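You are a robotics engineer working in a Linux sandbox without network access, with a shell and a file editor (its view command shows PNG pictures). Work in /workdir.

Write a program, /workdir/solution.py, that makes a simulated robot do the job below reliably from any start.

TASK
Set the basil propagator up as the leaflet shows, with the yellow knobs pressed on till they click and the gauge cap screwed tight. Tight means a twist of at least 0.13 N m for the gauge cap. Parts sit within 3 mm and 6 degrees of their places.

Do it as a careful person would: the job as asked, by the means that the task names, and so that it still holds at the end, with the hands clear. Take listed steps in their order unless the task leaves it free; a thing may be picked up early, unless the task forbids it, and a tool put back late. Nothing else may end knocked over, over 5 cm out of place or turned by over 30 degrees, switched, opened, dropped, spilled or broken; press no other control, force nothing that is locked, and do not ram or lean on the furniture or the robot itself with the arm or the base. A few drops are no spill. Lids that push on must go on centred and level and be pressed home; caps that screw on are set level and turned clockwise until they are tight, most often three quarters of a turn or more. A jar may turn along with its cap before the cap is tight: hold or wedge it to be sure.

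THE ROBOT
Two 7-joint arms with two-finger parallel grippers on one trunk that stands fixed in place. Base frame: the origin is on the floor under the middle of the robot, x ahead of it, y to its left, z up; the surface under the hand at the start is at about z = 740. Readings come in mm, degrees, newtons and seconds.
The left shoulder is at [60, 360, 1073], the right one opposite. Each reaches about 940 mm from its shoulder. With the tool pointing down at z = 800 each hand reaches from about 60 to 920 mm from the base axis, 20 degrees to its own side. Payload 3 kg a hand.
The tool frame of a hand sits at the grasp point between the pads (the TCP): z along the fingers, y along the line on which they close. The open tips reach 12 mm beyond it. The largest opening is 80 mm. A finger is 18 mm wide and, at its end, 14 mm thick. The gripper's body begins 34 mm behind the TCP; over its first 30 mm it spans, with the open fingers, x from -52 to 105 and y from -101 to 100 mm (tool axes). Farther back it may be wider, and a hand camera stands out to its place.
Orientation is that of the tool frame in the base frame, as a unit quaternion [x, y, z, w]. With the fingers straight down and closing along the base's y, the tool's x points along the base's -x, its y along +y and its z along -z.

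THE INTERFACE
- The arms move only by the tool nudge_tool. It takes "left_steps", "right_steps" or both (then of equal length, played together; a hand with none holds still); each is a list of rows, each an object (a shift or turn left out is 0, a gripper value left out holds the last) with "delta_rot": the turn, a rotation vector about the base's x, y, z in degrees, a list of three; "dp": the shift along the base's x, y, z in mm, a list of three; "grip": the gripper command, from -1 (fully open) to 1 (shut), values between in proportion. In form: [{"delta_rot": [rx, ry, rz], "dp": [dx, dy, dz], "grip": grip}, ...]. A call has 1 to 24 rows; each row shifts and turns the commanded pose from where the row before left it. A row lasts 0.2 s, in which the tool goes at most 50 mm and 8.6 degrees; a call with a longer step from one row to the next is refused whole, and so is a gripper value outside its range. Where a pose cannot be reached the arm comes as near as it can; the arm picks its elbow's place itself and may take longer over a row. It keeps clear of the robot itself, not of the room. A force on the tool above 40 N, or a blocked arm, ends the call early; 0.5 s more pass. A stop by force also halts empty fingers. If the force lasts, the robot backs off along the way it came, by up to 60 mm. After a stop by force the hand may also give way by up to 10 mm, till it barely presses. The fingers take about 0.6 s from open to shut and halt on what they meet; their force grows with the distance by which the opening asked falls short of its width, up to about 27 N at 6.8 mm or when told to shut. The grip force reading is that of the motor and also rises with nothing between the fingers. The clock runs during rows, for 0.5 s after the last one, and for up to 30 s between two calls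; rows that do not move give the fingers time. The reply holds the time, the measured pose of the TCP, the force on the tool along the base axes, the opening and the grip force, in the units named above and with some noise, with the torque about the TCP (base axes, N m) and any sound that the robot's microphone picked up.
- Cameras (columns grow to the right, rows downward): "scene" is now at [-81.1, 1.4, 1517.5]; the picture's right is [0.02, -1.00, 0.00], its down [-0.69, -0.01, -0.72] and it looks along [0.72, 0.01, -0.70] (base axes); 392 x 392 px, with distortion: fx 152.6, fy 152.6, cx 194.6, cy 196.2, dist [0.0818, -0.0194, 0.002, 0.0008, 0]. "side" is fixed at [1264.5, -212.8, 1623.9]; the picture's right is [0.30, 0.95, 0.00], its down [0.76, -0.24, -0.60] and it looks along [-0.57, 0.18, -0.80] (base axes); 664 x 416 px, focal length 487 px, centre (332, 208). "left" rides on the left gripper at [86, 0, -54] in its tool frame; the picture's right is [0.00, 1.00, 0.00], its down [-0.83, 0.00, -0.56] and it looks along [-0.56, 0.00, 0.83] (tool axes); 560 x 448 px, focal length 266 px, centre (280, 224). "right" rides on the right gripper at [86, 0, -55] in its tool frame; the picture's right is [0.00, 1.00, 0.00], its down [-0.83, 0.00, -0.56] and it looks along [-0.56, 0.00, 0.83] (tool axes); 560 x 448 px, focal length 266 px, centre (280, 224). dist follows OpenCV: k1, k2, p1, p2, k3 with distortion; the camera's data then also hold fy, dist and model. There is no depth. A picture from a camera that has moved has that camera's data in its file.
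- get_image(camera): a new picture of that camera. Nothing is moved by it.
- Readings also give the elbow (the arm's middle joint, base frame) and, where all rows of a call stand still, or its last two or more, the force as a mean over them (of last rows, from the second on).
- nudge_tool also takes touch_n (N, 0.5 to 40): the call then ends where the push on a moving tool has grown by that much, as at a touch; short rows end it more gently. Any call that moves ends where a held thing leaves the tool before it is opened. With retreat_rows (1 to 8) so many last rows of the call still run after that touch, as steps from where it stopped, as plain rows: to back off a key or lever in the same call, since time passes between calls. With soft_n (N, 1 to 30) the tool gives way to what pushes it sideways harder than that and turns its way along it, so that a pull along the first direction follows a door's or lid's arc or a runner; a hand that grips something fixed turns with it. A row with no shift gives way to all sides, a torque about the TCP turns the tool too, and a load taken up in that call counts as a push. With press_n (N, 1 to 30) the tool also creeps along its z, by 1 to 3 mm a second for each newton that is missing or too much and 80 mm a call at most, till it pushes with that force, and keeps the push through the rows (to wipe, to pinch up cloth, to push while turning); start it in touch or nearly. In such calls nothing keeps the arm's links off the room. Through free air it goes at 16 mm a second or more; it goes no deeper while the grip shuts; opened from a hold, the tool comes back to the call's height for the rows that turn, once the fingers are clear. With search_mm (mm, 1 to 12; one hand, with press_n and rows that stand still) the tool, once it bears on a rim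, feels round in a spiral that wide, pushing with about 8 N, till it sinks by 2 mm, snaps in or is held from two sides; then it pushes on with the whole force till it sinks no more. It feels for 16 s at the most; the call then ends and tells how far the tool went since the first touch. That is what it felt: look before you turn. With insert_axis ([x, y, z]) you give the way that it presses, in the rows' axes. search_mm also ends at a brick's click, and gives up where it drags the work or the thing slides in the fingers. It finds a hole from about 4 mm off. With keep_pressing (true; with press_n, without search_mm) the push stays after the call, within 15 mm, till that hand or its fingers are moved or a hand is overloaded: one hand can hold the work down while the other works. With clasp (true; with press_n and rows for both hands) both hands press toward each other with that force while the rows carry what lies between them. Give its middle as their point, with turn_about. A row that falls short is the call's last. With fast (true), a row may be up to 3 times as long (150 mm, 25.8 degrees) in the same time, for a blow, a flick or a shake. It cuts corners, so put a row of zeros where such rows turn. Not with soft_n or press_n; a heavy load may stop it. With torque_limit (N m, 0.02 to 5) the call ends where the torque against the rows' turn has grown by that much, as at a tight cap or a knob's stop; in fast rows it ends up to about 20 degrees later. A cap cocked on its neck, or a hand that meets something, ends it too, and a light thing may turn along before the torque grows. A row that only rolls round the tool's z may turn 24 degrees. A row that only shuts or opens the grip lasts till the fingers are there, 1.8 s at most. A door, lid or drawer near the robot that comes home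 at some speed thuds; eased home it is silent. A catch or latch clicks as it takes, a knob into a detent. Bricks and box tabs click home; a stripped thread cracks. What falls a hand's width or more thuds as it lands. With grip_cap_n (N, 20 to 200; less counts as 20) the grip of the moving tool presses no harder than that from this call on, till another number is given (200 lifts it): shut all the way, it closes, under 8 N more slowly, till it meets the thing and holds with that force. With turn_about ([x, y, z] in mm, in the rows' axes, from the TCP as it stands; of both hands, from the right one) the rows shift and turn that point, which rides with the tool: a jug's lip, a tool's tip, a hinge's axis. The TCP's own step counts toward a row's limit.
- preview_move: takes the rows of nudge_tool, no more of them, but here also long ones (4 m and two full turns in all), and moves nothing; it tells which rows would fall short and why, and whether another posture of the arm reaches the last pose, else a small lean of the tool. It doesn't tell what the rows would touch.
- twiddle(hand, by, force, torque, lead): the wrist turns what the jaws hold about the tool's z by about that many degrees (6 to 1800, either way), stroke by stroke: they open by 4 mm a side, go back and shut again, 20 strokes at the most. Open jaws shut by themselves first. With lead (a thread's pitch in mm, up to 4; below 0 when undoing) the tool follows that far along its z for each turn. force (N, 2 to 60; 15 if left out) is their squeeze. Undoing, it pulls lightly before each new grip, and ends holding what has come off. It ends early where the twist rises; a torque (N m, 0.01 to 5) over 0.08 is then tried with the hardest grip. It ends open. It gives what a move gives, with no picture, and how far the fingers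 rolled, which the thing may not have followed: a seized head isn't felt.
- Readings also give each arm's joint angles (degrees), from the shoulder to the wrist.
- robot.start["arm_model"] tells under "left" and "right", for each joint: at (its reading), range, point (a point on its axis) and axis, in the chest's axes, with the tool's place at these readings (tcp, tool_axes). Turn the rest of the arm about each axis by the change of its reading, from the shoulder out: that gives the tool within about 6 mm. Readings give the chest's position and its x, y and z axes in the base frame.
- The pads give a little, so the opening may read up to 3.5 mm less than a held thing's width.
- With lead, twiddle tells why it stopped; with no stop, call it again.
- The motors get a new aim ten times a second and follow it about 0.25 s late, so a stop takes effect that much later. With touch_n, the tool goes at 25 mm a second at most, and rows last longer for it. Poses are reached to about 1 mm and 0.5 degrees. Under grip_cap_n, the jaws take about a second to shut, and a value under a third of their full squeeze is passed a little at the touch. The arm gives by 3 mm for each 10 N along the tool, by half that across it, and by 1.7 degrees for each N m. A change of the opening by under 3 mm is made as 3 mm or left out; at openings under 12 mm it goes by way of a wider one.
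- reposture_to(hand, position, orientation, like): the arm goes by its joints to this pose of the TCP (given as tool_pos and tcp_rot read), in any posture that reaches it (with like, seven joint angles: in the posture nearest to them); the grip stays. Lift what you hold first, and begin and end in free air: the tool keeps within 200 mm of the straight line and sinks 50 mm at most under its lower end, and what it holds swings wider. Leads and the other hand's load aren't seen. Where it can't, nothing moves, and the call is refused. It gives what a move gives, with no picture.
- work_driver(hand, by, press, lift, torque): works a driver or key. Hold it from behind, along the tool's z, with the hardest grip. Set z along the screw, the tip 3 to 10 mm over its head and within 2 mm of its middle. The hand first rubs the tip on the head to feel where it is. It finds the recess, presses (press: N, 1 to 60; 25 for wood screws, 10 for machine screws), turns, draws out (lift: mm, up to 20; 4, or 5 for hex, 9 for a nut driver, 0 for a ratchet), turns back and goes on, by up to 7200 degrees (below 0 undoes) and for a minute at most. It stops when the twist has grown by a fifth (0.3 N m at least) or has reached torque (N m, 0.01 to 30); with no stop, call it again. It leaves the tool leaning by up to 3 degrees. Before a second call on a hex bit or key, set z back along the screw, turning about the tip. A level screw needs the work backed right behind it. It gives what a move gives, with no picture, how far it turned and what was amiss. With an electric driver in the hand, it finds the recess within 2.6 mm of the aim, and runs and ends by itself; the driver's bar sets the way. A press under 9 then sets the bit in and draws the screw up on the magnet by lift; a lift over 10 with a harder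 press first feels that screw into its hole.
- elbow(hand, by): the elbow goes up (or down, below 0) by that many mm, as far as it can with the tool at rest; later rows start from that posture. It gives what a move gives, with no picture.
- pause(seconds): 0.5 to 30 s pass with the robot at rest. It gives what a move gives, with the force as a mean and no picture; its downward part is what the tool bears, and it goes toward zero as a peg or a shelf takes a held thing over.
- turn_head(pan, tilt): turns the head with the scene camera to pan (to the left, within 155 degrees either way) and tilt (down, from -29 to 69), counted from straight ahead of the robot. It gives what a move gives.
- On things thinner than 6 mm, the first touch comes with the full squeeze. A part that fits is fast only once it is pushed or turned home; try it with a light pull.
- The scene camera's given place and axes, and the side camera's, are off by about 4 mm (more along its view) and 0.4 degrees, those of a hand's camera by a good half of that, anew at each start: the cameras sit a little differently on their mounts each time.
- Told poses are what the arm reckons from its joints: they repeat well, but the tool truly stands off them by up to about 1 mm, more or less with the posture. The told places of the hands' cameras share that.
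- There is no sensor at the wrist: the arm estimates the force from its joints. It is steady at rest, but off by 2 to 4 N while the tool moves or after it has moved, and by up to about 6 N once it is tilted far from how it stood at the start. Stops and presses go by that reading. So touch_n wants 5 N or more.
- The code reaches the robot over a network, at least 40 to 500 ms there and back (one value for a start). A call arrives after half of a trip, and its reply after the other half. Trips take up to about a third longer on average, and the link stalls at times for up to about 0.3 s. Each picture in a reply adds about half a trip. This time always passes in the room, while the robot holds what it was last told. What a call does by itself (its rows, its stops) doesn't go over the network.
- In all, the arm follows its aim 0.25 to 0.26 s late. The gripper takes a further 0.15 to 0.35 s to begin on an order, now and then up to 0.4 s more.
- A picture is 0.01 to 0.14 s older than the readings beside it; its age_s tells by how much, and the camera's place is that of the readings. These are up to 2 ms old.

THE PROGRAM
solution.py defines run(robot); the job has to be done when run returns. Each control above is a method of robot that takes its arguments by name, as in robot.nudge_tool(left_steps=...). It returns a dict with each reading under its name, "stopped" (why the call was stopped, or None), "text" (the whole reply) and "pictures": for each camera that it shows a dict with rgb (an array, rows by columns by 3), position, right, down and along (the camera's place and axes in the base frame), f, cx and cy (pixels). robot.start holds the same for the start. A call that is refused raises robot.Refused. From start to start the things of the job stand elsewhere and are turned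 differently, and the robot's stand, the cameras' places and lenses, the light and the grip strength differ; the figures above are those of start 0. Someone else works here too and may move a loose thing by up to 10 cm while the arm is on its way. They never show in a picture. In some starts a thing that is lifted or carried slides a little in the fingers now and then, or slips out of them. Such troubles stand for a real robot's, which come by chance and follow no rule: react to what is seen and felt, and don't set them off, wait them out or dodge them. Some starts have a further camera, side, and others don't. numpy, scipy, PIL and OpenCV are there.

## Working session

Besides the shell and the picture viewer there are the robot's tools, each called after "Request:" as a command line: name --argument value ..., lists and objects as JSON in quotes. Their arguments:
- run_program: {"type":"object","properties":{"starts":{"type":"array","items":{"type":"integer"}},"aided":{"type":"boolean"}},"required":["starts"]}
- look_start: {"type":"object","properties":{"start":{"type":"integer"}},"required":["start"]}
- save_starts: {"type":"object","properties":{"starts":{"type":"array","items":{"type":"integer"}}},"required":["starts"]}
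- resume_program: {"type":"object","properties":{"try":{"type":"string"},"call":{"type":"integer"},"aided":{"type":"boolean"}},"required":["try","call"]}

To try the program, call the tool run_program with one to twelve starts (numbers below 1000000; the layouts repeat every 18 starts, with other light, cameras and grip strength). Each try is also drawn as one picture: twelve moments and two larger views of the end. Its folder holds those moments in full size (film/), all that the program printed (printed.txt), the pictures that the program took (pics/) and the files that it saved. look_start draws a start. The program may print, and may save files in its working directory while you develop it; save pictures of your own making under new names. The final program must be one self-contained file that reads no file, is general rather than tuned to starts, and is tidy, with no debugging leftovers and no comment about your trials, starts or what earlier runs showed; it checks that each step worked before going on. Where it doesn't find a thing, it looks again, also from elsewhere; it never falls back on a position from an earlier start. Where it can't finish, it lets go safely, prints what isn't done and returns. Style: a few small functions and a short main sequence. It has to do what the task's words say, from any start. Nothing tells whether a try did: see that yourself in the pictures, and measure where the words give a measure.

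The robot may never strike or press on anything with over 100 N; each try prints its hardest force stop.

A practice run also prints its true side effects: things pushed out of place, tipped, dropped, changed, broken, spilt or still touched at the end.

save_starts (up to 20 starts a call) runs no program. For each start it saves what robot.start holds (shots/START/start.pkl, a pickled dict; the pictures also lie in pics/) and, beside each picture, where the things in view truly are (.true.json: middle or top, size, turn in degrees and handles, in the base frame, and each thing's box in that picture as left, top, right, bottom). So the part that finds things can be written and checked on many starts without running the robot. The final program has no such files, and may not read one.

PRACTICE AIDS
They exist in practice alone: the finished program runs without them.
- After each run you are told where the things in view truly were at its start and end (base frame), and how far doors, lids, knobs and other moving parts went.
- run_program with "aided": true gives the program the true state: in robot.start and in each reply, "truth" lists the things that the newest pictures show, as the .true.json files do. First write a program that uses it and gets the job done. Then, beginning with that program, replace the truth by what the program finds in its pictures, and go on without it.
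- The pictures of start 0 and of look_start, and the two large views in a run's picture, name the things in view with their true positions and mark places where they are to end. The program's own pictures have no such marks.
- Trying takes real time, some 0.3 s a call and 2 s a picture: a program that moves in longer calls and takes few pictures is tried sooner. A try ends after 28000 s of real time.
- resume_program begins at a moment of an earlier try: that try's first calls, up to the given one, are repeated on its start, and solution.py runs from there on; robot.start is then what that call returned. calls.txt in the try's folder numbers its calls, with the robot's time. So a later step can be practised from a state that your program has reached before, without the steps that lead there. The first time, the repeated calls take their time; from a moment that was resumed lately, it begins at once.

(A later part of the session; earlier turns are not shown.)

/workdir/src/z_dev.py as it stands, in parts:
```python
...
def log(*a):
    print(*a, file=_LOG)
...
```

```bash
cd /workdir; for p in knob float "gauge cap"; do python3 ev.py 030 "$p" 13 | cut -c1-480; done; grep -h -A0 TRUTH runs/030*/log.txt | wc -l
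```

```text
250 knob F(790,321 t0 l12 y-3 g23)@162 T:DROP F(808,217 t0 l12 y-11 g17)@214 
250 knob F(811,157 t0 l0 y-5 g17)@267 T:DROP F(828,370 t0 l0 y91 g9)@317 
250 knob F(672,283 t87 l20 y-19 g19)@371 P(m29 631,318 y-14 l-44) F(634,317 t0 l0 y-4 g27)@410 
250 knob F(930,19 t91 l0 y0 g-99)@461 T:cannot be reached F(930,19 t90 l0 y0 g-99)@489 T:cannot be reached F(930,19 t90 l0 y0 g-99)@518 T:cannot be reached F(930,19 t90 l0 y0 g-99)@547 T:cannot be reached F(929,19 t90 l0 y0 g-99)@576 T:cannot be reached GAVE UP 
254 knob F(783,329 t0 l12 y-2 g21)@162 T:DROP F(784,209 t0 l12 y-12 g16)@214 
254 knob F(902,369 t0 l18 y11 g7)@312 T:DROP F(738,365 t86 l0 y48 g12)@362 P(m6 611,210 y-165 l0) F(612,203 t87 l20 y-78 g19)@400 P(m28 611,207 y-85 l-44) F(610,207 t0 l0 y-16 g27)@440 
254 knob F(636,329 t179 l20 y-3 g20)@489 T:there is no room to put  down F(636,330 t179 l20 y-3 g20)@532 T:there is no room to put  down F(636,331 t179 l20 y-3 g20)@575 T:there is no room to put  down F(636,331 t179 l20 y-3 g20)@622 T:there is no room to put  down F(636,332 t179 l20 y-3 g20)@665 T:there is no room to put  down GAVE UP 
256 knob F(773,301 t0 l0 y-95 g15)@214 T:DROP F(779,267 t0 l0 y23 g10)@264 
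256 knob F(828,419 t0 l6 y-96 g6)@316 T:DROP F(812,383 t89 l20 y-44 g8)@367 P(m8 607,380 y-148 l0) F(608,372 t89 l25 y-58 g9)@404 P(m30 608,270 y-59 l-43) F(606,273 t0 l0 y-9 g27)@445 
256 knob F(745,318 t179 l20 y-4 g20)@494 T:there is no room to put  down F(744,318 t179 l20 y-4 g20)@538 T:there is no room to put  down F(745,319 t179 l20 y-3 g20)@581 T:there is no room to put  down F(744,320 t179 l20 y-3 g20)@624 T:there is no room to put  down F(744,320 t179 l20 y-3 g19)@667 T:there is no room to put  down GAVE UP 
257 knob F(790,224 t0 l12 y-11 g16)@166 T:DROP F(790,164 t0 l12 y-5 g22)@217 
257 knob F(833,352 t0 l6 y-31 g10)@268 T:DROP F(749,203 t86 l0 y3 g33)@318 P(m7 615,331 y27 l0) F(620,321 t88 l20 y-61 g19)@353 P(m29 617,328 y-53 l-44) F(620,326 t0 l0 y-4 g27)@392 
257 knob F(float 847,304 t0 l0 y-4 g50)@441 P(m39 614,331 y-13 l0) F(gauge cap 848,204 t0 l6 y-11 g27)@475 P(m38 728,226 y-1 l6) F(874,259 t0 l12 y-17 g5)@509 P(m37 616,224 y-44 l12) F(616,224 t0 l0 y-34 g26)@543 T:DROP F(640,91 t92 l0 y0 g-99)@608 F(684,93 t88 l0 y0 g-99)@632 F(692,93 t89 l0 y0 g-99)@669 F(715,89 t89 l0 y0 g-99)@711 T:cannot be reached ..+7 GAVE UP
257 knob F(715,89 t88 l0 y0 g-99)@928 T:cannot be reached F(715,89 t88 l0 y0 g-99)@956 T:cannot be reached F(715,89 t88 l0 y0 g-99)@985 T:cannot be reached F(715,89 t88 l0 y0 g-99)@1014 T:cannot be reached F(715,89 t88 l0 y0 g-99)@1043 T:cannot be reached GAVE UP 
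258 knob F(779,103 t0 l0 y-10 g17)@216 T:DROP F(792,239 t0 l6 y-39 g8)@268 
258 knob F(float 843,241 t0 l0 y-9 g50)@318 T:there is no room to put the float down P(m39 611,280 y-18 l0) F(850,191 t0 l18 y-52 g4)@370 P(m36 723,276 y-37 l18) F(723,275 t0 l0 y-27 g25)@409 T:DROP F(630,137 t179 l20 y-21 g19)@460 T:there is no room to put  down F(630,136 t179 l20 y-22 g18)@505 T:there is no room to put  down F(629,136 t179 l20 y-22 g17)@554 T:there is no room to put  down ..+1 GAVE UP
258 knob F(629,134 t180 l20 y-22 g16)@604 T:there is no room to put  down F(830,199 t179 l20 y-82 g7)@636 T:there is no room to put  down F(629,134 t180 l20 y-22 g16)@679 T:there is no room to put  down F(628,133 t180 l20 y-22 g15)@723 T:there is no room to put  down F(628,132 t179 l20 y-22 g14)@766 T:there is no room to put  down GAVE UP 
259 knob F(793,201 t0 l6 y-12 g14)@163 T:DROP F(793,261 t0 l6 y22 g14)@215 T:the fingers do not get round F(691,195 t0 l6 y-65 g14)@271 
259 knob F(float 856,342 t0 l0 y-1 g50)@372 P(m39 621,372 y-9 l0) F(911,293 t0 l23 y-4 g7)@410 T:DROP F(884,407 t0 l12 y3 g19)@458 P(m38 672,265 y-19 l12) F(670,266 t0 l0 y-9 g27)@492 
259 knob F(gauge cap 818,193 t0 l0 y-12 g18)@544 P(m37 672,265 y-19 l0) F(815,234 t87 l0 y30 g40)@579 P(m4 787,212 y-162 l0) F(790,205 t87 l20 y-76 g14)@616 P(m24 734,375 y71 l-44) F(732,375 t0 l0 y21 g18)@656 T:DROP F(gauge cap 672,266 t0 l0 y-9 g33)@706 P(m36 786,211 y-2 l0) F(622,314 t88 l-35 y-16 g16)@741 P(m26 670,264 y21 l29) F(668,264 t0 l0 y-9 g28)@781 
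250 float F(862,300 t0 l6 y-4 g3)@609 T:DROP F(800,288 t93 l20 y46 g19)@658 P(m7 622,314 y-79 l20) F(642,219 t93 l20 y-79 g19)@694 P(m7 622,315 y-79 l20) F(642,218 t93 l20 y-79 g19)@730 P(m7 622,314 y-79 l20) F(641,217 t93 l20 y-79 g19)@766 P(m7 622,314 y-79 l20) F(641,217 t93 l20 y-80 g19)@803 P(m7 622,314 y-79 l20) F(642,218 t93 l20 y-79 g19)@839 ..+24 F(629,317 t0 l0 y-4 g2)@1269
254 float F(843,290 t0 l0 y-5 g2)@711 T:DROP F(gauge cap 846,190 t0 l6 y-12 g27)@777 P(m39 609,318 y-14 l6) F(729,203 t93 l0 y0 g-99)@814 F(672,232 t94 l15 y-177 g29)@837 P(m6 700,256 y-63 l15) F(736,167 t93 l20 y-65 g19)@873 P(m5 700,256 y-63 l20) F(743,168 t93 l20 y-63 g20)@908 P(m5 700,256 y-63 l20) F(750,171 t93 l20 y-61 g20)@943 P(m6 699,256 y-63 l20) ..+57 GAVE UP
256 float F(840,346 t0 l0 y-1 g2)@713 T:DROP F(761,347 t78 l0 y9 g3)@764 P(m7 640,282 y-113 l-16) F(677,371 t93 l20 y67 g20)@801 P(m7 596,322 y-79 l20) F(613,227 t93 l25 y-79 g10)@837 P(m31 609,322 y-73 l-63) F(609,325 t0 l0 y-4 g2)@876 
257 float F(615,330 t0 l0 y-3 g2)@1076 T:DROP F(635,330 t0 l0 y-3 g2)@1122 
258 float F(611,280 t0 l0 y-8 g2)@812 T:DROP F(611,281 t93 l-35 y-9 g16)@859 P(m6 625,243 y-138 l-35) F(697,311 t93 l20 y43 g19)@902 P(m7 604,276 y-84 l20) F(605,176 t93 l25 y-87 g9)@940 P(m31 613,273 y-78 l-63) F(613,276 t0 l0 y-9 g2)@979 
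250 gauge cap F(867,200 t0 l12 y-11 g15)@1315 T:DROP F(728,188 t98 l25 y-12 g11)@1362 P(m33 630,317 y-34 l-63) F(632,316 t0 l0 y-4 g15)@1401 
254 gauge cap F(609,318 t0 l0 y-4 g15)@1980 T:DROP F(629,271 t98 l25 y59 g11)@2026 P(m33 610,319 y66 l-63) F(614,328 t0 l0 y-3 g15)@2064 CRASH 
256 gauge cap F(836,246 t0 l0 y-8 g15)@921 T:DROP F(807,273 t0 l0 y-7 g15)@967 
257 gauge cap F(728,225 t0 l0 y-11 g15)@1167 T:DROP F(634,156 t98 l0 y0 g-99)@1218 F(669,246 t97 l20 y-7 g22)@1246 P(m31 616,330 y-33 l-64) F(629,324 t0 l0 y-4 g15)@1284 
258 gauge cap F(838,141 t0 l6 y-16 g15)@1029 T:DROP F(813,183 t97 l0 y0 g-99)@1080 F(722,176 t98 l25 y-134 g11)@1109 T:the fingers do not get round F(722,177 t98 l25 y-135 g11)@1151 T:the fingers do not get round F(722,177 t98 l25 y-134 g11)@1190 T:the fingers do not get round F(722,177 t98 l25 y-135 g11)@1229 T:the fingers do not get round GAVE UP 
259 gauge cap F(788,212 t0 l0 y-12 g15)@881 T:DROP T:no gauge cap is to be found F(751,-2 t81 l0 y0 g-99)@985 T:cannot be reached F(750,-2 t80 l0 y0 g-99)@1024 T:cannot be reached T:no gauge cap is to be found GAVE UP 
383
```

```bash
cd /workdir; cat > tr.py <<'E'
import sys,glob,re
for f in sorted(glob.glob(f'runs/{sys.argv[1]}*/log.txt')):
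    row=[]
    for i,l in enumerate(open(f),1):
        if l.startswith('FETCH'): pl=float(l.split('[')[1].split()[0]); row=[]
        if l.startswith('PUT'): put=[float(x) for x in re.findall(r'-?\d+\.?\d*',l)]; row.append(f'l{pl:.0f}>{put[5]:.0f} y{put[4]:.0f}')
        if l.startswith('held at'): v=l.split(']')[1].split(); row.append(f'model t{float(v[0]):.0f} short {float(v[2]):.1f}')
        if l.startswith('TRUTH'):
            m=re.match(r"TRUTH (\S+) .*?\[(.*?)\] tilt (\S+) size .*?\] \[(.*?)\]",l); c=[float(x) for x in m[2].split(',')]
            row.append(f"{m[1][0]}:t{m[3]} z{float(m[4].split(',')[0]):.0f}")
            if m[1][0]=='d': print(f.split('/')[1][9:],i,' '.join(row))
E
python3 tr.py 030
```

```text
248 705 a:t74 z736 l-35>33 y60 model t9 short 0.1 b:t87 z736 c:t87 z736 d:t87 z736
248 758 a:t73 z736 l-20>-24 y117 model t87 short 0.2 b:t87 z736 c:t87 z736 d:t87 z736
248 824 a:t77 z738 l0>-4 y117 model t86 short -0.1 b:t87 z736 c:t87 z736 d:t87 z736
248 894 a:t71 z736 l25>-63 y-20 model t1 short 0.8 b:t87 z736 c:t87 z736 d:t87 z736
248 952 a:t82 z742 l0>0 y-63 model t86 short 0.3 b:t87 z736 c:t87 z736 d:t87 z736
248 1003 a:t77 z736 l25>-63 y-20 model t1 short 0.0 b:t87 z735 c:t87 z735 d:t87 z735
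248 1076 a:t71 z736 l25>-63 y-20 model t1 short 0.7 b:t31 z739 c:t87 z736 d:t87 z736
248 1132 a:t82 z743 l25>-63 y-20 model t1 short 0.3 b:t0 z744 c:t0 z744 d:t0 z744
248 1404 a:t76 z738 l-40>32 y-71 model t15 short 0.4 b:t3 z747 c:t0 z744 d:t0 z744
249 777 a:t70 z736 l20>-64 y-41 model t2 short 20.4 b:t2 z736 c:t2 z739 d:t0 z744
249 893 a:t87 z745 l-10>-10 y-87 model t87 short 0.9 b:t87 z737 c:t87 z736 d:t87 z736
249 1008 a:t71 z735 l25>-63 y-41 model t2 short 20.2 b:t0 z741 c:t4 z740 d:t0 z744
249 1074 a:t0 z775 l0>0 y19 model t1 short -0.1 b:t87 z735 c:t87 z735 d:t87 z735
249 1158 a:t87 z735 l-35>-31 y-87 model t85 short 0.1 b:t87 z735 c:t87 z735 d:t87 z735
249 1315 a:t87 z745 l-30>-30 y-87 model t88 short 0.3 b:t87 z735 c:t87 z735 d:t87 z735
249 1377 a:t72 z734 l25>-63 y-41 model t0 short 3.0 b:t88 z736 c:t87 z738 d:t87 z739
249 1434 a:t87 z749 l-5>-5 y79 model t88 short 0.5 b:t87 z741 c:t87 z739 d:t87 z739
249 1487 a:t72 z738 l25>-63 y-41 model t0 short 0.9 b:t87 z739 c:t87 z739 d:t87 z739
249 1544 a:t72 z739 l25>-63 y-41 model t1 short -0.1 b:t87 z739 c:t87 z739 d:t87 z739
249 1598 a:t73 z738 l25>-59 y113 model t3 short 0.1 b:t87 z739 c:t87 z739 d:t87 z739
249 1669 a:t74 z739 l25>-63 y-41 model t1 short 0.8 b:t87 z739 c:t87 z739 d:t87 z739
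249 1740 a:t72 z739 l25>-63 y-41 model t1 short 0.1 b:t87 z739 c:t87 z739 d:t87 z739
249 1795 a:t73 z738 l25>-63 y-41 model t1 short -0.0 b:t87 z739 c:t87 z739 d:t87 z739
249 1851 a:t74 z739 l20>-64 y-41 model t2 short 0.0 b:t87 z739 c:t87 z739 d:t87 z739
249 1906 a:t74 z739 l10>-62 y-41 model t15 short 0.1 b:t87 z739 c:t87 z739 d:t87 z739
249 1973 a:t87 z749 l-5>-5 y79 model t87 short 0.3 b:t87 z740 c:t87 z739 d:t87 z739
249 2026 a:t78 z739 l25>-63 y-41 model t1 short 0.7 b:t87 z739 c:t87 z739 d:t87 z739
249 2081 a:t78 z739 l25>-63 y-41 model t1 short 0.4 b:t87 z739 c:t87 z739 d:t87 z739
249 2136 a:t76 z739 l25>-63 y-41 model t1 short 1.2 b:t87 z739 c:t87 z739 d:t87 z739
249 2220 a:t71 z738 l25>-59 y113 model t3 short -0.7 b:t87 z741 c:t87 z740 d:t87 z739
249 2289 a:t73 z739 l25>-59 y113 model t3 short 0.5 b:t87 z739 c:t87 z739 d:t87 z739
249 2402 a:t87 z749 l-5>-5 y79 model t89 short 0.3 b:t87 z743 c:t87 z739 d:t87 z739
249 2477 a:t73 z739 l25>-63 y-41 model t1 short 0.5 b:t12 z742 c:t1 z744 d:t0 z744
249 2539 a:t0 z775 l0>0 y19 model t0 short -0.4 b:t76 z734 c:t76 z734 d:t76 z734
251 950 a:t77 z738 l20>-64 y-41 model t3 short 0.1 b:t3 z744 c:t0 z744 d:t0 z744
252 488 a:t77 z799 l0>0 y37 model t0 short -0.6 b:t87 z736 c:t87 z736 d:t87 z736
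252 830 a:t1 z804 l0>0 y18 model t2 short 0.3 b:t0 z744 c:t0 z744 d:t0 z744
252 1032 a:t1 z800 l0>0 y18 model t1 short 0.1 b:t0 z744 c:t0 z744 d:t0 z744
252 1360 a:t75 z736 l25>-59 y-57 model t2 short 1.5 b:t79 z734 c:t77 z734 d:t77 z736
252 1414 a:t62 z736 l20>-56 y-17 model t1 short 0.8 b:t10 z742 c:t1 z744 d:t0 z744
253 784 a:t87 z742 l15>-1 y37 model t88 short 20.7 b:t13 z741 c:t0 z744 d:t0 z744
253 990 a:t25 z739 l5>-35 y-43 model t86 short 0.1 b:t0 z744 c:t0 z744 d:t0 z744
253 1395 a:t87 z744 l5>5 y27 model t88 short -0.3 b:t87 z735 c:t87 z735 d:t87 z735
253 1503 a:t72 z734 l25>-63 y-99 model t1 short -0.4 b:t0 z744 c:t0 z744 d:t0 z744
253 1693 a:t94 z744 l15>-5 y21 model t88 short 0.5 b:t87 z739 c:t87 z740 d:t87 z740
253 1785 a:t74 z739 l25>-63 y-99 model t0 short -0.3 b:t87 z740 c:t87 z740 d:t87 z740
253 1863 a:t86 z748 l25>-63 y-99 model t0 short 0.0 b:t0 z744 c:t0 z744 d:t0 z744
255 889 a:t62 z739 l20>-56 y-16 model t3 short 0.6 b:t0 z744 c:t0 z744 d:t0 z744
```

```bash
cd /workdir; cat > tr2.py <<'E'
import sys,glob,re,math
for f in sorted(glob.glob(f'runs/{sys.argv[1]}*/log.txt')):
    row=[]; pin=[]
    for i,l in enumerate(open(f),1):
        if l.startswith('FETCH'): pl=float(l.split('[')[1].split()[0]); row=[]; pin=[]; ih=''; t0=[float(x) for x in l.split('[')[2].split(']')[0].split()]; py=float(l.split('[')[1].split()[1])
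        if l.startswith('pinch'): pin.append(l.split()[3])
        if l.startswith('held ') and not l.startswith('held at'): gf=l.split()[2]
        if l.startswith('in hand'): ih=re.sub(' +',' ',l[8:].strip())
        if l.startswith('cramped'): cr=f'sh{float(l.split()[3]):.1f}'
        if l.startswith('PUT'): put=[float(x) for x in re.findall(r'-?\d+\.?\d*',l)]; row.append(f'l{pl:.0f}>{put[5]:.0f} {cr} pin {"/".join(pin[-3:])} F{gf} {ih}')
        if l.startswith('held at'): v=l.split(']')[1].split(); row.append(f'mt{float(v[0]):.0f} s{float(v[2]):.0f}')
        if l.startswith('TRUTH'):
            m=re.match(r"TRUTH (\S+) .*?\[(.*?)\] tilt (\S+) size .*?\] \[(.*?)\]",l); c=[float(x) for x in m[2].split(',')]
            if m[1][0] in 'abd': row.append(f"{m[1][0]}:t{m[3]}" + (f" d{math.hypot(c[0]-put[1],c[1]-put[2]):.0f}" if m[1][0]=='b' else ''))
            if m[1][0]=='d' and math.hypot(*t0[4:])>20: print(f.split('/')[1][9:],i,' '.join(row))
E
python3 tr2.py 030; sed -n 837,895p runs/030_start248/log.txt | cut -c1-200
```

```text
248 705 a:t74 l-35>33 sh0.1 pin 34.5/33.0/33.5 F0.5 [-2.9 0.2 4.1] [9.5 1.2] 0.86 mt9 s0 b:t87 d68 d:t87
248 758 a:t73 l-20>-24 sh0.6 pin 33.2 F0.8 [-0.9 -0. 4.7] [ 4.4 -1. ] 0.46 mt87 s0 b:t87 d145 d:t87
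248 824 a:t77 l0>-4 sh0.7 pin 33.5 F0.8 [0.6 0.1 3.2] [ 5.5 -0.3] 0.65 mt86 s-0 b:t87 d9 d:t87
248 894 a:t71 l25>-63 sh0.2 pin 33.8/33.8/32.8 F0.9 [-1.1 -0.1 -0.7] [ 1.4 -0.5] 0.41 mt1 s1 b:t87 d58 d:t87
248 952 a:t82 l0>0 sh-0.3 pin 34.2/33.5 F0.8 [ 0.7 -0.4 2.3] [-4.2 -2. ] 0.76 mt86 s0 b:t87 d7 d:t87
248 1003 a:t77 l25>-63 sh0.6 pin 33.5 F0.2 [ 0.8 -0.2 1.7] [-0.1 -1.5] 0.65 mt1 s0 b:t87 d125 d:t87
248 1076 a:t71 l25>-63 sh2.4 pin 33.8/33.0 F0.2 [-1.3 -0.1 -1.3] [ 1.6 -0.5] 0.59 mt1 s1 b:t31 d5 d:t87
248 1132 a:t82 l25>-63 sh0.1 pin 33.0 F0.6 [ 0.2 -0.2 -0.1] [-2.2 0. ] 0.74 mt1 s0 b:t0 d4 d:t0
248 1404 a:t76 l-40>32 sh-0.0 pin 32.8/33.0/32.2 F1.0 [-1.8 0.3 -0.7] [-0.3 -2. ] 0.63 mt15 s0 b:t3 d2 d:t0
249 777 a:t70 l20>-64 sh0.4 pin 33.5/33.5/32.6 F0.4 [-0.9 -0.1 -1.1] [0.5 1.2] 0.76 mt2 s20 b:t2 d26 d:t0
249 893 a:t87 l-10>-10 sh0.2 pin 33.0 F0.0 [ 0.6 -0.3 -0.2] [-0.2 0.5] 0.77 mt87 s1 b:t87 d8 d:t87
249 1008 a:t71 l25>-63 sh-0.6 pin 33.1/33.1/32.2 F0.1 [-2.4 -0.1 -2.1] [1.6 0.7] 0.51 mt2 s20 b:t0 d59 d:t0
249 1158 a:t87 l-35>-31 sh0.9 pin 33.1/33.2 F0.2 [-3.2 -0.7 3.5] [-0.7 -0.2] 0.88 mt85 s0 b:t87 d69 d:t87
249 1315 a:t87 l-30>-30 sh-0.0 pin 32.8/33.4/31.6 F0.8 [-1. -0.6 -0.4] [ 5.3 -1.5] 0.79 mt88 s0 b:t87 d8 d:t87
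249 1377 a:t72 l25>-63 sh0.3 pin 33.7/32.9 F0.9 [-1.3 -0.1 -1.3] [ 0.1 -0. ] 0.75 mt0 s3 b:t88 d95 d:t87
249 1434 a:t87 l-5>-5 sh-0.4 pin 33.7/33.0 F0.6 [-0.1 -0.4 -0.8] [-3.1 -2.1] 0.86 mt88 s0 b:t87 d8 d:t87
249 1487 a:t72 l25>-63 sh0.6 pin 33.1 F0.4 [-0.7 0. 1.1] [-0.4 0.1] 0.81 mt0 s1 b:t87 d15 d:t87
249 1544 a:t72 l25>-63 sh-0.3 pin 33.1 F0.3 [-1.6 -0.1 -1.3] [0.1 0.1] 0.8 mt1 s-0 b:t87 d35 d:t87
249 1598 a:t73 l25>-59 sh2.3 pin 33.1 F0.7 [-1. 0. -0.5] [ 0.3 -1. ] 0.83 mt3 s0 b:t87 d10 d:t87
249 1669 a:t74 l25>-63 sh3.1 pin 33.1/33.1 F0.3 [ 0.5 -0.1 0.4] [-1. 0.5] 0.81 mt1 s1 b:t87 d53 d:t87
249 1740 a:t72 l25>-63 sh3.3 pin 33.1 F0.1 [-0.6 -0.1 -0.3] [-0.1 0.3] 0.85 mt1 s0 b:t87 d57 d:t87
249 1795 a:t73 l25>-63 sh2.2 pin 33.1 F1.2 [-0.8 -0.1 -0.3] [0.6 0.1] 0.83 mt1 s-0 b:t87 d64 d:t87
249 1851 a:t74 l20>-64 sh2.3 pin 33.1 F0.2 [ 0.3 -0. 2.1] [-1.5 0.6] 0.76 mt2 s0 b:t87 d73 d:t87
249 1906 a:t74 l10>-62 sh1.6 pin 33.1 F0.1 [-0.3 -0.1 -1. ] [ 0.5 -0.1] 0.36 mt15 s0 b:t87 d93 d:t87
249 1973 a:t87 l-5>-5 sh1.5 pin 33.2 F0.6 [0.1 0.4 0.6] [-2.1 1.2] 0.97 mt87 s0 b:t87 d9 d:t87
249 2026 a:t78 l25>-63 sh-0.3 pin 33.3 F0.4 [0.6 0. 1.8] [ 1.6 -0.6] 0.79 mt1 s1 b:t87 d12 d:t87
249 2081 a:t78 l25>-63 sh-0.2 pin 33.3 F0.2 [ 0.6 -0.1 1.9] [ 2. -0.2] 0.77 mt1 s0 b:t87 d20 d:t87
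249 2136 a:t76 l25>-63 sh0.1 pin 33.3 F0.1 [-0.3 -0.1 0.4] [ 1.1 -0.2] 0.78 mt1 s1 b:t87 d38 d:t87
249 2220 a:t71 l25>-59 sh3.0 pin 33.3/33.3 F0.7 [-0.9 -0. -1. ] [-0.1 -0.2] 0.81 mt3 s-1 b:t87 d10 d:t87
249 2289 a:t73 l25>-59 sh2.7 pin 33.3/33.3 F1.0 [-0.3 -0. -0.1] [0.1 0. ] 0.84 mt3 s0 b:t87 d39 d:t87
249 2402 a:t87 l-5>-5 sh0.2 pin 33.5/33.4/32.7 F1.1 [0.5 0.2 2.5] [1.7 1.4] 0.91 mt89 s0 b:t87 d5 d:t87
249 2477 a:t73 l25>-63 sh-0.3 pin 33.7/33.7/32.8 F1.0 [-1.3 -0.1 -0.6] [1.3 0.5] 0.81 mt1 s1 b:t12 d7 d:t0
251 950 a:t77 l20>-64 sh2.9 pin 34.3/33.1 F0.0 [ 0. -0.3 -0.6] [1.9 1.3] 0.89 mt3 s0 b:t3 d7 d:t0
252 1360 a:t75 l25>-59 sh0.1 pin 33.7/33.3 F14.4 [-0.3 -0.1 0.4] [ 0.3 -0.5] 0.89 mt2 s2 b:t79 d40 d:t77
252 1414 a:t62 l20>-56 sh-0.1 pin 33.3 F1.0 [0.6 0. 2.3] [-0.4 2.1] 0.46 mt1 s1 b:t10 d7 d:t0
253 784 a:t87 l15>-1 sh0.1 pin 33.3 F0.3 [0.1 0.3 0.7] [-0.5 1.1] 0.19 mt88 s21 b:t13 d8 d:t0
253 990 a:t25 l5>-35 sh-0.8 pin 33.6/33.6/32.7 F0.7 [-0.4 1.1 2.9] [ 3.9 -0.3] 0.31 mt86 s0 b:t0 d127 d:t0
253 1395 a:t87 l5>5 sh0.7 pin 33.0/32.1/31.5 F0.4 [ 0.2 -1.2 1.1] [-1.3 -1.4] 0.65 mt88 s-0 b:t87 d5 d:t87
253 1503 a:t72 l25>-63 sh-0.1 pin 33.3/33.3/32.7 F1.0 [-0.8 -0.2 -0.1] [1.2 0.5] 0.52 mt1 s-0 b:t0 d57 d:t0
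253 1693 a:t94 l15>-5 sh0.3 pin 33.6/33.6/32.7 F0.0 [ 2.8 -1.2 9.7] [0.2 0.4] 0.32 mt88 s0 b:t87 d7 d:t87
253 1785 a:t74 l25>-63 sh-0.4 pin 33.6/33.6/32.7 F0.4 [-1.1 -0.2 -0.3] [ 0.7 -0.7] 0.6 mt0 s-0 b:t87 d26 d:t87
253 1863 a:t86 l25>-63 sh4.1 pin 33.6/33.6/32.7 F0.8 [-1.2 -0.3 -2.2] [ 1.4 -1.2] 0.79 mt0 s0 b:t0 d8 d:t0
255 889 a:t62 l20>-56 sh-0.1 pin 33.4 F0.0 [0.2 0. 2.1] [-0.2 3.4] 0.57 mt3 s1 b:t0 d14 d:t0
FETCH seedling [ 25.  -63.1   0.   14.1] [ 838.1 -292.8  758.3   -0.   -77.6  -39.4] job013
#576 983.2 nudge r n1  [826.0, -298.7, 910.2] F [-3.5, 2.2, -1.2] Tz 0.15 w 44.5 
#577 988.4 nudge r n22  [826.5, -270.2, 910.0] F [-2.2, 0.5, -0.1] Tz 0.23 w 44.5 
  look 115 right tcp [ 826.6 -270.3  910. ] yaw 27 lean 0 w 44.5
  fit seedling v[115] -> [ 837.6 -292.7  758.3   -0.   -77.6  -39.4] d [-0.4  0.1  0.   0.   0.   0. ] m 0.93 
#580 994.8 nudge r n20  [816.0, -251.0, 909.7] F [0.4, 0.1, -2.0] Tz 0.06 w 44.5 
#581 996.3 nudge r n4  [816.8, -251.3, 824.2] F [-0.3, 0.6, -0.5] Tz 0.1 w 44.5 
  look 116 right tcp [ 816.7 -251.4  824.5] yaw -63 lean 25 w 44.5
  fit seedling v[115, 116] -> [ 838.2 -293.   758.5   -0.   -77.6  -39.4] d [ 0.6 -0.3  0.2  0.   0.   0. ] m 0.68 
  fit seedling v[116] -> [ 838.4 -293.3  758.5   -0.   -77.6  -39.4] d [ 0.2 -0.2  0.   0.   0.   0. ] m 0.78 
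#584 999.7 nudge r n5  [817.4, -251.5, 798.8] F [-1.8, 0.5, -1.1] Tz 0.19 w 44.5 
#585 1002.7 nudge r n11 {'touch_n': np.float64(6.125)} [817.2, -251.4, 765.6] F [0.1, 1.9, 0.2] Tz 0.14 w 44.5 
cramped False short 0.24794657673226084
#586 1003.8 nudge r n1  [817.2, -251.5, 765.8] F [0.2, 1.6, 0.4] Tz 0.14 w 33.8 
held 33.8 0.2
#587 1005.5 nudge r n5  [817.2, -251.4, 765.7] F [0.1, 1.9, 0.5] Tz 0.13 w 33.8 
pinch 0 0.9 33.8
#588 1006.8 nudge r n1  [817.2, -251.5, 765.7] F [0.2, 1.8, 0.3] Tz 0.13 w 43.8 
#589 1007.8 nudge r n1  [817.2, -251.4, 765.7] F [-0.4, 0.5, -0.8] Tz 0.15 w 43.8 
#590 1008.9 nudge r n1  [817.2, -251.4, 765.7] F [-0.4, 0.8, -0.6] Tz 0.15 w 33.8 
held 33.8 0.2
#591 1010.6 nudge r n5  [817.2, -251.5, 765.7] F [-0.5, 0.7, -0.9] Tz 0.15 w 33.8 
pinch 0 1.0 33.8
#592 1011.7 nudge r n1  [817.2, -251.5, 765.7] F [-0.4, 0.7, -0.8] Tz 0.14 w 43.8 
#593 1012.7 nudge r n1  [817.2, -251.4, 765.6] F [-0.6, 2.0, -0.5] Tz 0.07 w 43.8 
#594 1018.4 nudge r n1  [817.2, -251.4, 765.6] F [-0.8, 1.9, -0.3] Tz 0.07 w 33.8 
held 33.8 0.0
#595 1020.1 nudge r n5  [817.2, -251.4, 765.6] F [-0.9, 1.8, -0.4] Tz 0.07 w 33.8 
pinch 0 0.8 33.8
#596 1021.4 nudge r n1  [817.2, -251.4, 765.6] F [-0.6, 2.0, -0.6] Tz 0.06 w 42.8 
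#597 1022.4 nudge r n1  [817.2, -251.4, 765.6] F [-0.8, 1.9, -0.5] Tz 0.07 w 42.8 
#598 1023.5 nudge r n1  [817.2, -251.4, 765.6] F [-0.7, 1.8, -0.5] Tz 0.07 w 33.0 
held 33.0 0.9
#599 1025.2 nudge r n5  [817.2, -251.4, 765.6] F [-0.7, 1.8, -0.5] Tz 0.07 w 32.8 
pinch 0 1.1 32.8
#600 1026.1 nudge r n1  [817.6, -251.7, 775.5] F [-1.1, 0.5, -2.8] Tz -0.11 w 33.0 
  look 117 right tcp [ 817.6 -251.6  775.4] yaw -63 lean 25 w 33.0
  fit seedling v[117] -> [ 838.9 -293.5  771.7  -62.4  -77.5  -41.8] d [ 0.  -0.3 -1.6  0.  -0.4 -2.1] m 0.33 
  fit seedling v[117] -> [ 839.1 -293.9  769.3  -62.4  -75.8  -40.2] d [ 0.3 -0.7  1.1  0.   1.4 -0.5] m 0.41 
  fit seedling v[117] -> [ 838.8 -293.3  764.8  -62.4  -76.5  -40.4] d [-0.  -0.1  0.6  0.   0.6 -0.7] m 0.06 
  fit seedling v[117] -> [ 838.9 -293.3  760.3  -62.4  -77.6  -40. ] d [ 0.  -0.1  0.   0.  -0.4 -0.3] m 0.09 
  fit seedling v[117] -> [ 838.6 -293.3  755.4  -62.4  -76.7  -41.8] d [-0.2 -0.1 -0.8  0.   0.5 -2.1] m 0.04 
in hand [-1.1 -0.1 -0.7] [ 1.4 -0.5] 0.41
TRUTH a_picked basil seedling [823.0, -264.0, 770.0] tilt 71 size [34.0, 34.0, 73.0] [736.0, 803.0]
preview [ 610.2 -268.2  790.7] -20.254008841070355 -63.0 every row is in reach
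PUT 35.7 [ 610.2 -268.2  790.7] -20.254008841070355 -63.0 [ 605.5 -266.5  744. ]
#605 1037.9 nudge r n6  [816.9, -251.3, 921.7] F [-0.6, -0.1, -2.0] Tz 0.08 w 33.0 
#606 1039.8 nudge r n6  [817.4, -251.6, 921.9] F [-1.2, 1.1, -1.8] Tz 0.33 w 33.0 
#607 1042.5 nudge r n10  [610.4, -268.8, 922.5] F [-0.8, 0.5, -1.3] Tz 0.15 w 33.0 
#608 1046.1 nudge r n14  [610.4, -267.5, 922.1] F [-4.9, 1.8, -1.6] Tz 0.45 w 32.8 heard: thud
#609 1047.8 nudge r n5  [609.4, -268.2, 816.1] F [-3.9, 2.0, -1.1] Tz 0.51 w 32.8 
#610 1050.8 nudge r n11 {'touch_n': np.float64(10.875)} [610.6, -268.2, 791.0] F [-5.7, 1.5, -0.8] Tz 0.48 w 32.8 
held at [ 604.4 -266.2  769.2  -20.1    0.7    0.9] 1.1105438527054048 short 0.7901674950960569
TRUTH b_down basil seedling [634.0, -321.0, 761.0] tilt 87 size [34.0, 34.0, 73.0] [736.0, 786.0]
#612 1052.4 nudge r n1  [610.7, -268.0, 790.5] F [-6.5, 2.0, -0.9] Tz 0.38 w 43.8 
TRUTH c_open basil seedling [634.0, -321.0, 761.0] tilt 87 size [34.0, 34.0, 73.0] [736.0, 786.0]
#614 1055.5 nudge r n10  [610.7, -268.3, 910.6] F [-5.0, 2.7, -2.4] Tz 0.36 w 43.8 
TRUTH d_up basil seedling [634.0, -321.0, 761.0] tilt 87 size [34.0, 34.0, 73.0] [736.0, 786.0]
#616 1059.4 nudge r n14  [610.3, -268.1, 909.7] F [-1.5, 0.9, -0.8] Tz 0.04 w 43.8 
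```

```bash
cd /workdir; ls runs/030_start252 | grep -v -E '^(v[0-9]|t[0-9]|job|rel)' ; cat runs/030_start252/printed.txt | head -3; head -5 runs/030_start252/calls.txt; ls runs | sed 's/_start.*//' | uniq -c | tr '\n' ' '; echo; for f in x/e[1-8].py; do echo "== $f"; head -c 500 $f; done
```

```text
calls.txt
film
film.png
fits.pkl
log.txt
pics
printed.txt
solution.py
Trouble: dropped on purpose.
Trouble: the seedling is not seen in the fingers.
Trouble: the seedling cannot be reached.
1 1.8 s nudge_tool
2 3.0 s pause
3 3.2 s get_image
4 5.7 s nudge_tool
5 7.0 s pause
      1 002       1 003       1 004       1 005       9 006       9 007       2 008       1 009       1 010       1 011       1 012       1 013       1 014       1 015       4 016       4 017       2 018       6 019       2 020       3 021       3 022      12 023       1 024       1 025       1 026       2 027       1 028      12 029      12 030 
== x/e1.py
def _run(robot):
    job = Job(robot); left, right = job.left, job.right
    job.deck = pose_at(631.7, -95.4, 800, 90.6)
    job.fitted = [(KNOB, o) for o in SEATS[KNOB]] + [(FLOAT, SEATS[FLOAT][0])]
    left.go(left.tcp + 40 * UP)
    job.deck = calibrate(left, job.deck, job.on_deck())
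    cap = Thing(CAP, pose_at(835, 148.5, 744)); job.loose = [cap]
    pick(job, left, cap, Plan(0, -15, -38, 50))
    offset = SEATS[CAP][0]
    carry(job, left, job.seat(offset)[:3] + 38 * UP, -38)
    goal = li== x/e2.py
def _run(robot):
    job = Job(robot); left, right = job.left, job.right
    job.deck = pose_at(631.7, -95.4, 800, 90.6)
    job.fitted = [(KNOB, o) for o in SEATS[KNOB]] + [(FLOAT, SEATS[FLOAT][0])]
    left.go(left.tcp + 40 * UP)
    job.deck = calibrate(left, job.deck, job.on_deck())
    job.loose = [Thing(CAP, pose_at(835, 148.5, 744))]
    install(job, left, CAP, SEATS[CAP][0])
    left.retire()
    job.deck = calibrate(right, pose_at(*job.deck[:2], RIM, job.deck[3]), job.on_deck())
    tak== x/e3.py
def _run(robot):
    job = Job(robot); left, right = job.left, job.right
    job.deck = pose_at(632.3, -93.6, 800, 90)
    for lim in (0.05, 0.1, 0.15, 0.2, 0.1, 0.15):
        left.run([{'delta_rot': [0, 0, 1]}] * 8)
        left.run([{'delta_rot': [0, 0, -1]}] * 24, torque_limit=lim)
    order = lambda part: sorted(SEATS[part], key=lambda o: -apart(job.seat(o), right.shoulder))
    job.fitted = [(p, o) for p in (KNOB, FLOAT, CAP, POT) for o in SEATS[p]] + [(SEEDLING, o) for o in order(SEEDLING== x/e4.py
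def _run(robot):
    job = Job(robot); right = job.right
    job.deck = pose_at(400, 600, 800, 90)
    take_stock(job, right)
    S = sorted((t for t in job.loose if t.part is SEEDLING), key=lambda t: t.pose[0])
    g = lambda w: 1 - w / 40
    def A(): right.open_to(31.5)
    def B(): right.run([{'grip': g(w)} for w in np.arange(37, 29.9, -0.5)])
    def C(): right.run([{'grip': g(w), 'dp': [0, 0, 0.01]} for w in np.arange(37, 29.9, -0.35)])
    def D(): right.run([{'grip': g(30.5)}], grip_cap_== x/e5.py
def _run(robot):
    job = Job(robot); right = job.right
    job.deck = pose_at(400, 600, 800, 90); job.tray = pose_at(700, 300, 744, 0)
    take_stock(job, right, survey(right))
    S = sorted((t for t in job.loose if t.part is SEEDLING), key=lambda t: t.pose[0])
    g = lambda w: 1 - w / 40
    R = robot._r
    rep = R.preview_move(right_steps=[{}]); log('PREVIEW', list(rep.keys()), rep['text'])
    def poll(t0, until=2.2):
        out = []
        while True:
            rep = R.preview_move(== x/e6.py
def _run(robot):
    job = Job(robot); right = job.right
    job.deck = pose_at(400, 600, 800, 90); job.tray = pose_at(700, 300, 744, 0)
    take_stock(job, right, survey(right))
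    S = sorted((t for t in job.loose if t.part is SEEDLING), key=lambda t: t.pose[0])
    g = lambda w: 1 - w / 40
    R = robot._r
    def cycle(w, tag):
        t0 = right.reading['clock']
        reps = [R.nudge_tool(right_steps=[{'grip': g(w)}]), R.pause(seconds=0.5), R.pause(seconds=2)]
        log('RES', tag, w, '== x/e7.py
def _run(robot):
    job = Job(robot); right = job.right
    job.deck = pose_at(400, 600, 800, 90); job.tray = pose_at(700, 300, 744, 0)
    take_stock(job, right, survey(right))
    S = sorted((t for t in job.loose if t.part is SEEDLING), key=lambda t: t.pose[0])
    right.open_to(43)
    for k, t in enumerate(S):
        lean = 0 if t.pose[0] < 850 else 6
        _, gap, yaw = best_yaw(right, SEEDLING, t.pose, lean, job.obstacles(t))
        try: top = sight(right, t, yaw, lean)
        except== x/e8.py
def _run(robot):
    R = robot._r
    R.nudge_tool(right_steps=[{'dp': [0, 0, -3]}] * 3)
    R.nudge_tool(right_steps=[{'grip': 1 - 43 / 40}])
    R.nudge_tool(right_steps=[{'grip': 1 - 33.2 / 40}]); R.pause(seconds=2)
    ims = []
    for i in range(11):
        rep = R.nudge_tool(right_steps=[{'dp': [0, 0, 3]}] * 5)
        pic = R.get_image(camera='right')['pictures']['right']['rgb']
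        ims.append(pic[::-1, ::-1, ::-1][:300, 180:380])
        log('LIFT', rep['clock'], rep['right_tool_pos
```

```bash
cd /workdir; python3 - <<'E'
import glob,re
# seedling grips with their opening and force, over all logged runs
import collections
for f in sorted(glob.glob('runs/0*/log.txt')):
    part=None; out=[]
    for l in open(f):
        if l.startswith('INSTALL'): part=l.split()[1]
        if l.startswith('FETCH'): part=l.split()[1]
        if part=='seedling' and l.startswith('held ') and not l.startswith('held at'):
            try:
                w,F=map(float,l.split()[1:3])
                if w<31 or F>4: out.append((w,F))
            except: pass
    if out: print(f.split('/')[1],out[:8])
E
```

```text
019_start216 [(29.1, 3.6)]
019_start217 [(30.9, 1.9), (30.9, 1.3)]
019_start218 [(31.3, 8.0)]
019_start220 [(30.5, 1.6), (30.6, 2.0), (30.6, 2.0), (30.5, 2.1)]
019_start222 [(30.9, 2.1), (30.9, 2.0)]
019_start224 [(30.8, 1.5)]
029_start240 [(30.6, 0.1)]
029_start243 [(29.1, 15.2)]
029_start246 [(31.9, 7.6), (29.3, 3.2)]
029_start247 [(30.7, 0.0), (30.7, 0.1), (30.7, 0.2), (30.7, 0.1), (30.7, 0.1), (30.7, 0.2)]
030_start248 [(28.0, 15.8)]
030_start252 [(28.9, 14.4)]
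030_start253 [(30.6, 2.3), (30.0, 1.9), (30.0, 0.9)]
```

```bash
cd /workdir; for r in 011 012 013 014 015; do echo "== $r"; grep -h -E '^(RES|held|pinch|POLL|LIFT)' runs/$r*/log.txt | head -24 | cut -c1-170; done; cat x/e6.py
```

```text
== 011
== 012
held [ 3.9  0.2 17.1] 16.7 short -0.09343101060755998
held [ 0.2 -0.6 15.8] 16.7 short 0.1634387078211148
held [ 0.2  0.  15.3] 17.3 short -0.3212492391540991
held [-0.  -0.1 99.8] 11.2 short 0.28775343495624384
held [ 3.8  1.9 18. ] 17.3 short -0.16579261005165336
held [-0.8  0.3 99. ] 11.2 short -0.4778709285392324
held [ 3.4 -0.2 48.5] 26.9 short -0.2916906948172482
held [ 0.9 -0.6 46.9] 47.9 short -0.30601533446633766
held [-0.4  0.3 46.5] 46.9 short -0.8768491152837896
held [-0.3  0.  47.8] 47.6 short 0.6369930080021504
held [ 4.2 -0.6 46.9] 46.9 short -1.0893998793417268
held [-3.2  1.7 55.9] 16.7 short 0.19501562287439356
held [-2.5  2.7 55.6] 15.0 short -0.11786271583321195
held [-3.2 -1.9 55.5] 16.3 short -0.28585933105728145
held [-0.6 -2.1 55.3] 14.3 short -0.2690942865905299
== 013
held [-5.1 -0.  47.6] 26.9 short 0.5316872394205348
== 014
held [-3.6 -0.  46.9] 28.2 26.1 short -0.004207080760352255
held [-0.6  0.  46.8] 49.6 3.7 short 0.4852547624004728
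held [ 4.   0.  48.1] 48.3 1.4 short 0.7665796022463383
held [-0.1  0.  46.8] 50.0 7.3 short 0.3134219561408145
held [ 0.7 -0.  46.4] 50.0 5.0 short 0.029641329204423528
held [ 0.2  0.  51.4] 29.9 2.5 short -0.3158414889202277
held [ 5.  -0.  52.5] 30.3 1.6 short 0.4008583396953327
held [ 0.1 -0.  51.6] 29.9 2.1 short 0.006315713183084881
held [ 0.1  0.  51.8] 29.9 2.4 short 0.27527861085673067
== 015
held [ 0.2 -0.  53.7] 27.5 4.5 short 0.6675357986370045
held [-0.3  0.  66. ] 12.9 26.3 short 0.31150901334865466
held [ 0.5  0.  66.1] 12.9 25.8 short 0.14690837304533488
held [ 0.4  0.  66.2] 12.6 26.5 short 0.7501518535036666
held [ 6.2  0.  66. ] 12.6 25.9 short -0.3527953637783412
def _run(robot):
    job = Job(robot); right = job.right
    job.deck = pose_at(400, 600, 800, 90); job.tray = pose_at(700, 300, 744, 0)
    take_stock(job, right, survey(right))
    S = sorted((t for t in job.loose if t.part is SEEDLING), key=lambda t: t.pose[0])
    g = lambda w: 1 - w / 40
    R = robot._r
    def cycle(w, tag):
        t0 = right.reading['clock']
        reps = [R.nudge_tool(right_steps=[{'grip': g(w)}]), R.pause(seconds=0.5), R.pause(seconds=2)]
        log('RES', tag, w, 'S' if reps[0]['stopped'] else '-', ' '.join(f"{r['clock'] - t0:.1f}:{r['right_gripper_width']}/{r['right_grip_force']}" for r in reps))
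        right.reading = R.nudge_tool(right_steps=[{'grip': g(43)}])
    right.open_to(43)
    for w in (33.0, 33.3, 33.6, 33.9, 34.2): cycle(w, 'air')
    for k, t in enumerate(S):
        lean = 0 if t.pose[0] < 850 else 10
        _, gap, yaw = best_yaw(right, SEEDLING, t.pose, lean, job.obstacles(t))
        try: top = sight(right, t, yaw, lean)
        except Trouble: continue
        point = grasp_point(SEEDLING, t.pose, lean)
        right.settle(np.r_[point[:2], top + 20]); right.lower(point, 8)
        for i in range(8):
            for w in (34.2, 33.9, 33.6, 33.3, 33.0): cycle(w, f'plug{k}')
        right.go(point + 60 * UP)
```

```bash
cd /workdir; n=$(grep -n -m1 'passed its limit' runs/030_start255/log.txt | cut -d: -f1); sed -n "$((n-14)),$((n+22))p" runs/030_start255/log.txt | cut -c1-190; echo; sed -n 1109,1126p runs/030_start258/log.txt | cut -c1-220
```

```text
#71 129.1 nudge l n1  [625.4, -3.3, 858.3] F [-2.2, -0.2, -1.9] Tz 0.06 w 30.1 
  look 17 left tcp [625.4  -3.2 858.5] yaw 2 lean 0 w 30.1
  fit deck v[17] -> [624.5  -2.3 844.   89.4  -0.2  -0.4] d [-0.4  0.3  0.8 -0.1 -0.1 -0.5] m 0.34 
  fit deck v[17] -> [624.8  -2.4 838.2  89.5  -0.1  -0. ] d [-0.1  0.1  0.  -0.   0.1 -0.1] m 0.96 
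  fit deck v[17] -> [624.8  -2.4 838.2  89.5  -0.1  -0. ] d [-0.1  0.1  4.  -0.   0.1 -0.1] m 0.96 
  fit deck v[17] -> [625.   -2.5 832.6  89.5  -0.    0.1] d [ 0.2  0.1  2.4  0.   0.1 -0. ] m 0.37 
  fit deck v[17] -> [625.7  -2.  830.1  89.6   0.4  -0.8] d [ 0.9  0.5  3.9  0.   0.5 -0.9] m 0.23 
in hand [ 0.1  0.1 -0. ] [ 0.1 -0.1] 0.96
#74 131.8 nudge l n1  [624.7, -2.4, 845.5] F [-1.5, -0.2, -3.5] Tz 0.09 w 30.1 
#75 132.8 nudge l n1  [624.6, -3.4, 839.0] F [-0.6, 0.8, -2.4] Tz 0.1 w 30.1 
#76 133.6 nudge l n1  [624.8, -2.4, 839.7] F [-0.8, 0.5, -2.7] Tz 0.07 w 30.1 
#77 136.1 nudge l n9 {'touch_n': 6} [625.6, -2.8, 819.5] F [-0.4, 1.4, 2.0] Tz 0.2 w 30.1 
deck short -0.7659368571769392
#78 137.4 nudge l n1  [625.5, -2.9, 819.0] F [-2.0, 1.3, 3.1] Tz 0.19 w 41.2 
#79 138.4 nudge l n8  [625.1, -2.9, 819.0] F [-1.6, -0.8, -1.2] Tz 0.08 w 41.2 stopped in row 2 (left hand): the force on the tool passed its limit at 40 N (the readings are from after the s
TROUBLE the left hand was stopped: stopped in row 2 (left hand): the force on the tool passed its limit at 40 N (the readings are from after the stop); the commanded pose is now the measured
#80 139.2 nudge l n1  [625.3, -2.9, 819.0] F [0.4, 0.9, -1.5] Tz 0.01 w 52.2 stopped in row 1 (left hand): the force on the tool passed its limit at 40 N (the readings are from after the sto
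#81 141.5 nudge l n8  [624.4, -3.6, 910.5] F [-1.2, 1.0, -1.0] Tz -0.01 w 41.2 
#82 144.4 nudge l n11  [574.5, 229.9, 1001.5] F [-1.8, 0.7, -1.2] Tz 0.02 w 41.2 
  look 18 left tcp [ 574.5  230.1 1001.6] yaw 0 lean 10 w 41.2
#85 148.4 nudge l n9  [754.5, 300.7, 941.9] F [-1.0, 0.6, -1.1] Tz -0.02 w 41.2 
  look 19 left tcp [754.5 300.6 941.9] yaw 0 lean 10 w 41.2
  detect deck v[18] [([640.0, -27.0, 744.0, 90.0], 0.27), ([677.0, -128.0, 744.0, 90.0], 0.25), ([596.0, -26.0, 744.0, 90.0], 0.24), ([676.0, 7.0, 744.0, -1.0], 0.22), ([631.0, 7.0, 744.0, -
  fit deck v[18, 19] -> [640.  -25.  745.2  90.    1.   -1.2] d [ 0.1  1.7  1.2  0.4  1.  -1.2] m 0.26 
  fit deck v[18, 19] -> [578.1  -9.3 776.9  96.8  -5.  -38. ] d [-18.9  12.7  21.9   6.8  10.  -23. ] m 0.12 
  fit deck v[18, 19] -> [593.7 -13.9 752.2 102.6   9.9 -22.5] d [ -3.3   8.1  -2.8  12.6  24.9 -22.5] m 0.17 
  fit deck v[18, 19] -> [594.5 -46.4 734.4  94.3 -29.5  -2.9] d [ -2.5 -24.4 -20.6   4.3 -14.5 -17.9] m 0.16 
  fit deck v[18, 19] -> [596.6 -17.4 744.9  99.3   8.3 -19.7] d [ -0.4   4.6 -10.1   9.3   8.3  -4.7] m 0.19 
  fit deck v[18, 19] -> [595.6 -19.  751.6  90.4   3.6  -2.6] d [-1.4  3.  -3.4  0.4  3.6 -2.6] m 0.25 
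  fit deck v[18, 19] -> [594.6 -17.8 754.   90.1   3.7  -1.2] d [ -2.4   4.2  -1.    0.1   3.7 -16.2] m 0.24 
  fit deck v[18, 19] -> [589.6  16.4 799.3  91.   13.7  -4.7] d [-7.4 38.4 44.3  1.  -1.3 10.3] m 0.23 
  fit deck v[18, 19] -> [592.2 -15.8 764.5  89.4   0.8   1.4] d [ -4.8   6.2   9.5  -0.6 -14.2   1.4] m 0.23 
  fit deck v[18, 19] -> [586.7  -2.2 788.1  92.2   8.   12.5] d [-10.3  19.8  33.1   2.2  -7.   -2.5] m 0.12 
  fit deck v[18, 19] -> [632.5  -8.7 728.    0.6 -20.4 -18.4] d [  2.5 -19.7 -27.    0.6  -5.4  -3.4] m 0.17 
  fit deck v[18, 19] -> [618.3  26.7 788.2  -4.7  -3.5   9.3] d [-11.7  15.7  33.2  -4.7  11.5   9.3] m 0.22 
  fit deck v[18, 19] -> [615.1  31.5 799.7  -5.2  -3.5  12.8] d [-14.9  20.5  44.7  -5.2  11.5  -2.2] m 0.18 
  fit deck v[18, 19] -> [625.6  17.6 769.   -2.5  -3.6   3.6] d [-4.4  6.6 14.  -2.5 -3.6 18.6] m 0.25 

FETCH gauge cap [  25.  -134.3    0.    11. ] [721.8 176.2 763.6   0.  -69.9  68.2] job022
#907 1581.2 nudge l n1  [751.5, 224.9, 909.8] F [0.5, 0.0, -0.1] Tz -0.07 w 37.1 
#908 1585.9 nudge l n20  [740.7, 196.2, 910.2] F [1.9, -1.4, 1.2] Tz -0.06 w 37.1 
  look 191 left tcp [740.7 196.1 910. ] yaw -44 lean 0 w 37.1
  fit gauge cap v[191] -> [722.  176.5 763.6   0.  -69.9  68.2] d [0.1 0.3 0.  0.  0.  0. ] m 0.72 
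#911 1592.1 nudge l n20  [755.7, 209.9, 910.0] F [1.2, 0.6, -0.2] Tz 0.0 w 37.1 
#912 1593.6 nudge l n4  [754.5, 211.4, 826.7] F [0.6, 1.6, 2.2] Tz -0.08 w 37.1 
  look 192 left tcp [754.5 211.4 827. ] yaw -134 lean 25 w 37.1
  fit gauge cap v[191, 192] -> [721.9 176.6 763.7   0.  -69.9  68.2] d [-0.   0.2  0.2  0.   0.   0. ] m 0.72 
  fit gauge cap v[192] -> [722.  176.7 763.7   0.  -69.9  68.2] d [0.1 0.1 0.  0.  0.  0. ] m 0.72 
#915 1596.7 nudge l n4  [755.4, 209.8, 803.0] F [0.6, 0.1, 2.9] Tz -0.06 w 37.1 
#916 1597.6 nudge l n1  [754.5, 211.3, 801.7] F [0.7, 0.5, 2.8] Tz -0.07 w 37.1 
#917 1598.5 nudge l n1  [755.7, 210.2, 803.3] F [1.0, 1.5, 1.5] Tz -0.03 w 37.1 
#918 1599.4 nudge l n1  [754.5, 210.6, 802.2] F [0.4, 2.1, 0.9] Tz 0.02 w 37.1 
#919 1602.2 nudge l n13 {'touch_n': np.float64(6.125)} [756.3, 210.9, 773.9] F [0.9, 0.1, 1.6] Tz -0.06 w 37.1 stopped in row 11 (left hand): the force on the tool changed by as much as was asked; the commanded pose now 
TROUBLE the fingers do not get round the gauge cap 1602.2
#920 1603.5 nudge l n1  [755.2, 211.1, 773.8] F [1.5, -0.1, 1.2] Tz -0.06 w 48.2 
#921 1606.4 nudge l n11  [755.0, 210.4, 909.6] F [1.5, 0.0, -0.5] Tz -0.1 w 48.2 
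```

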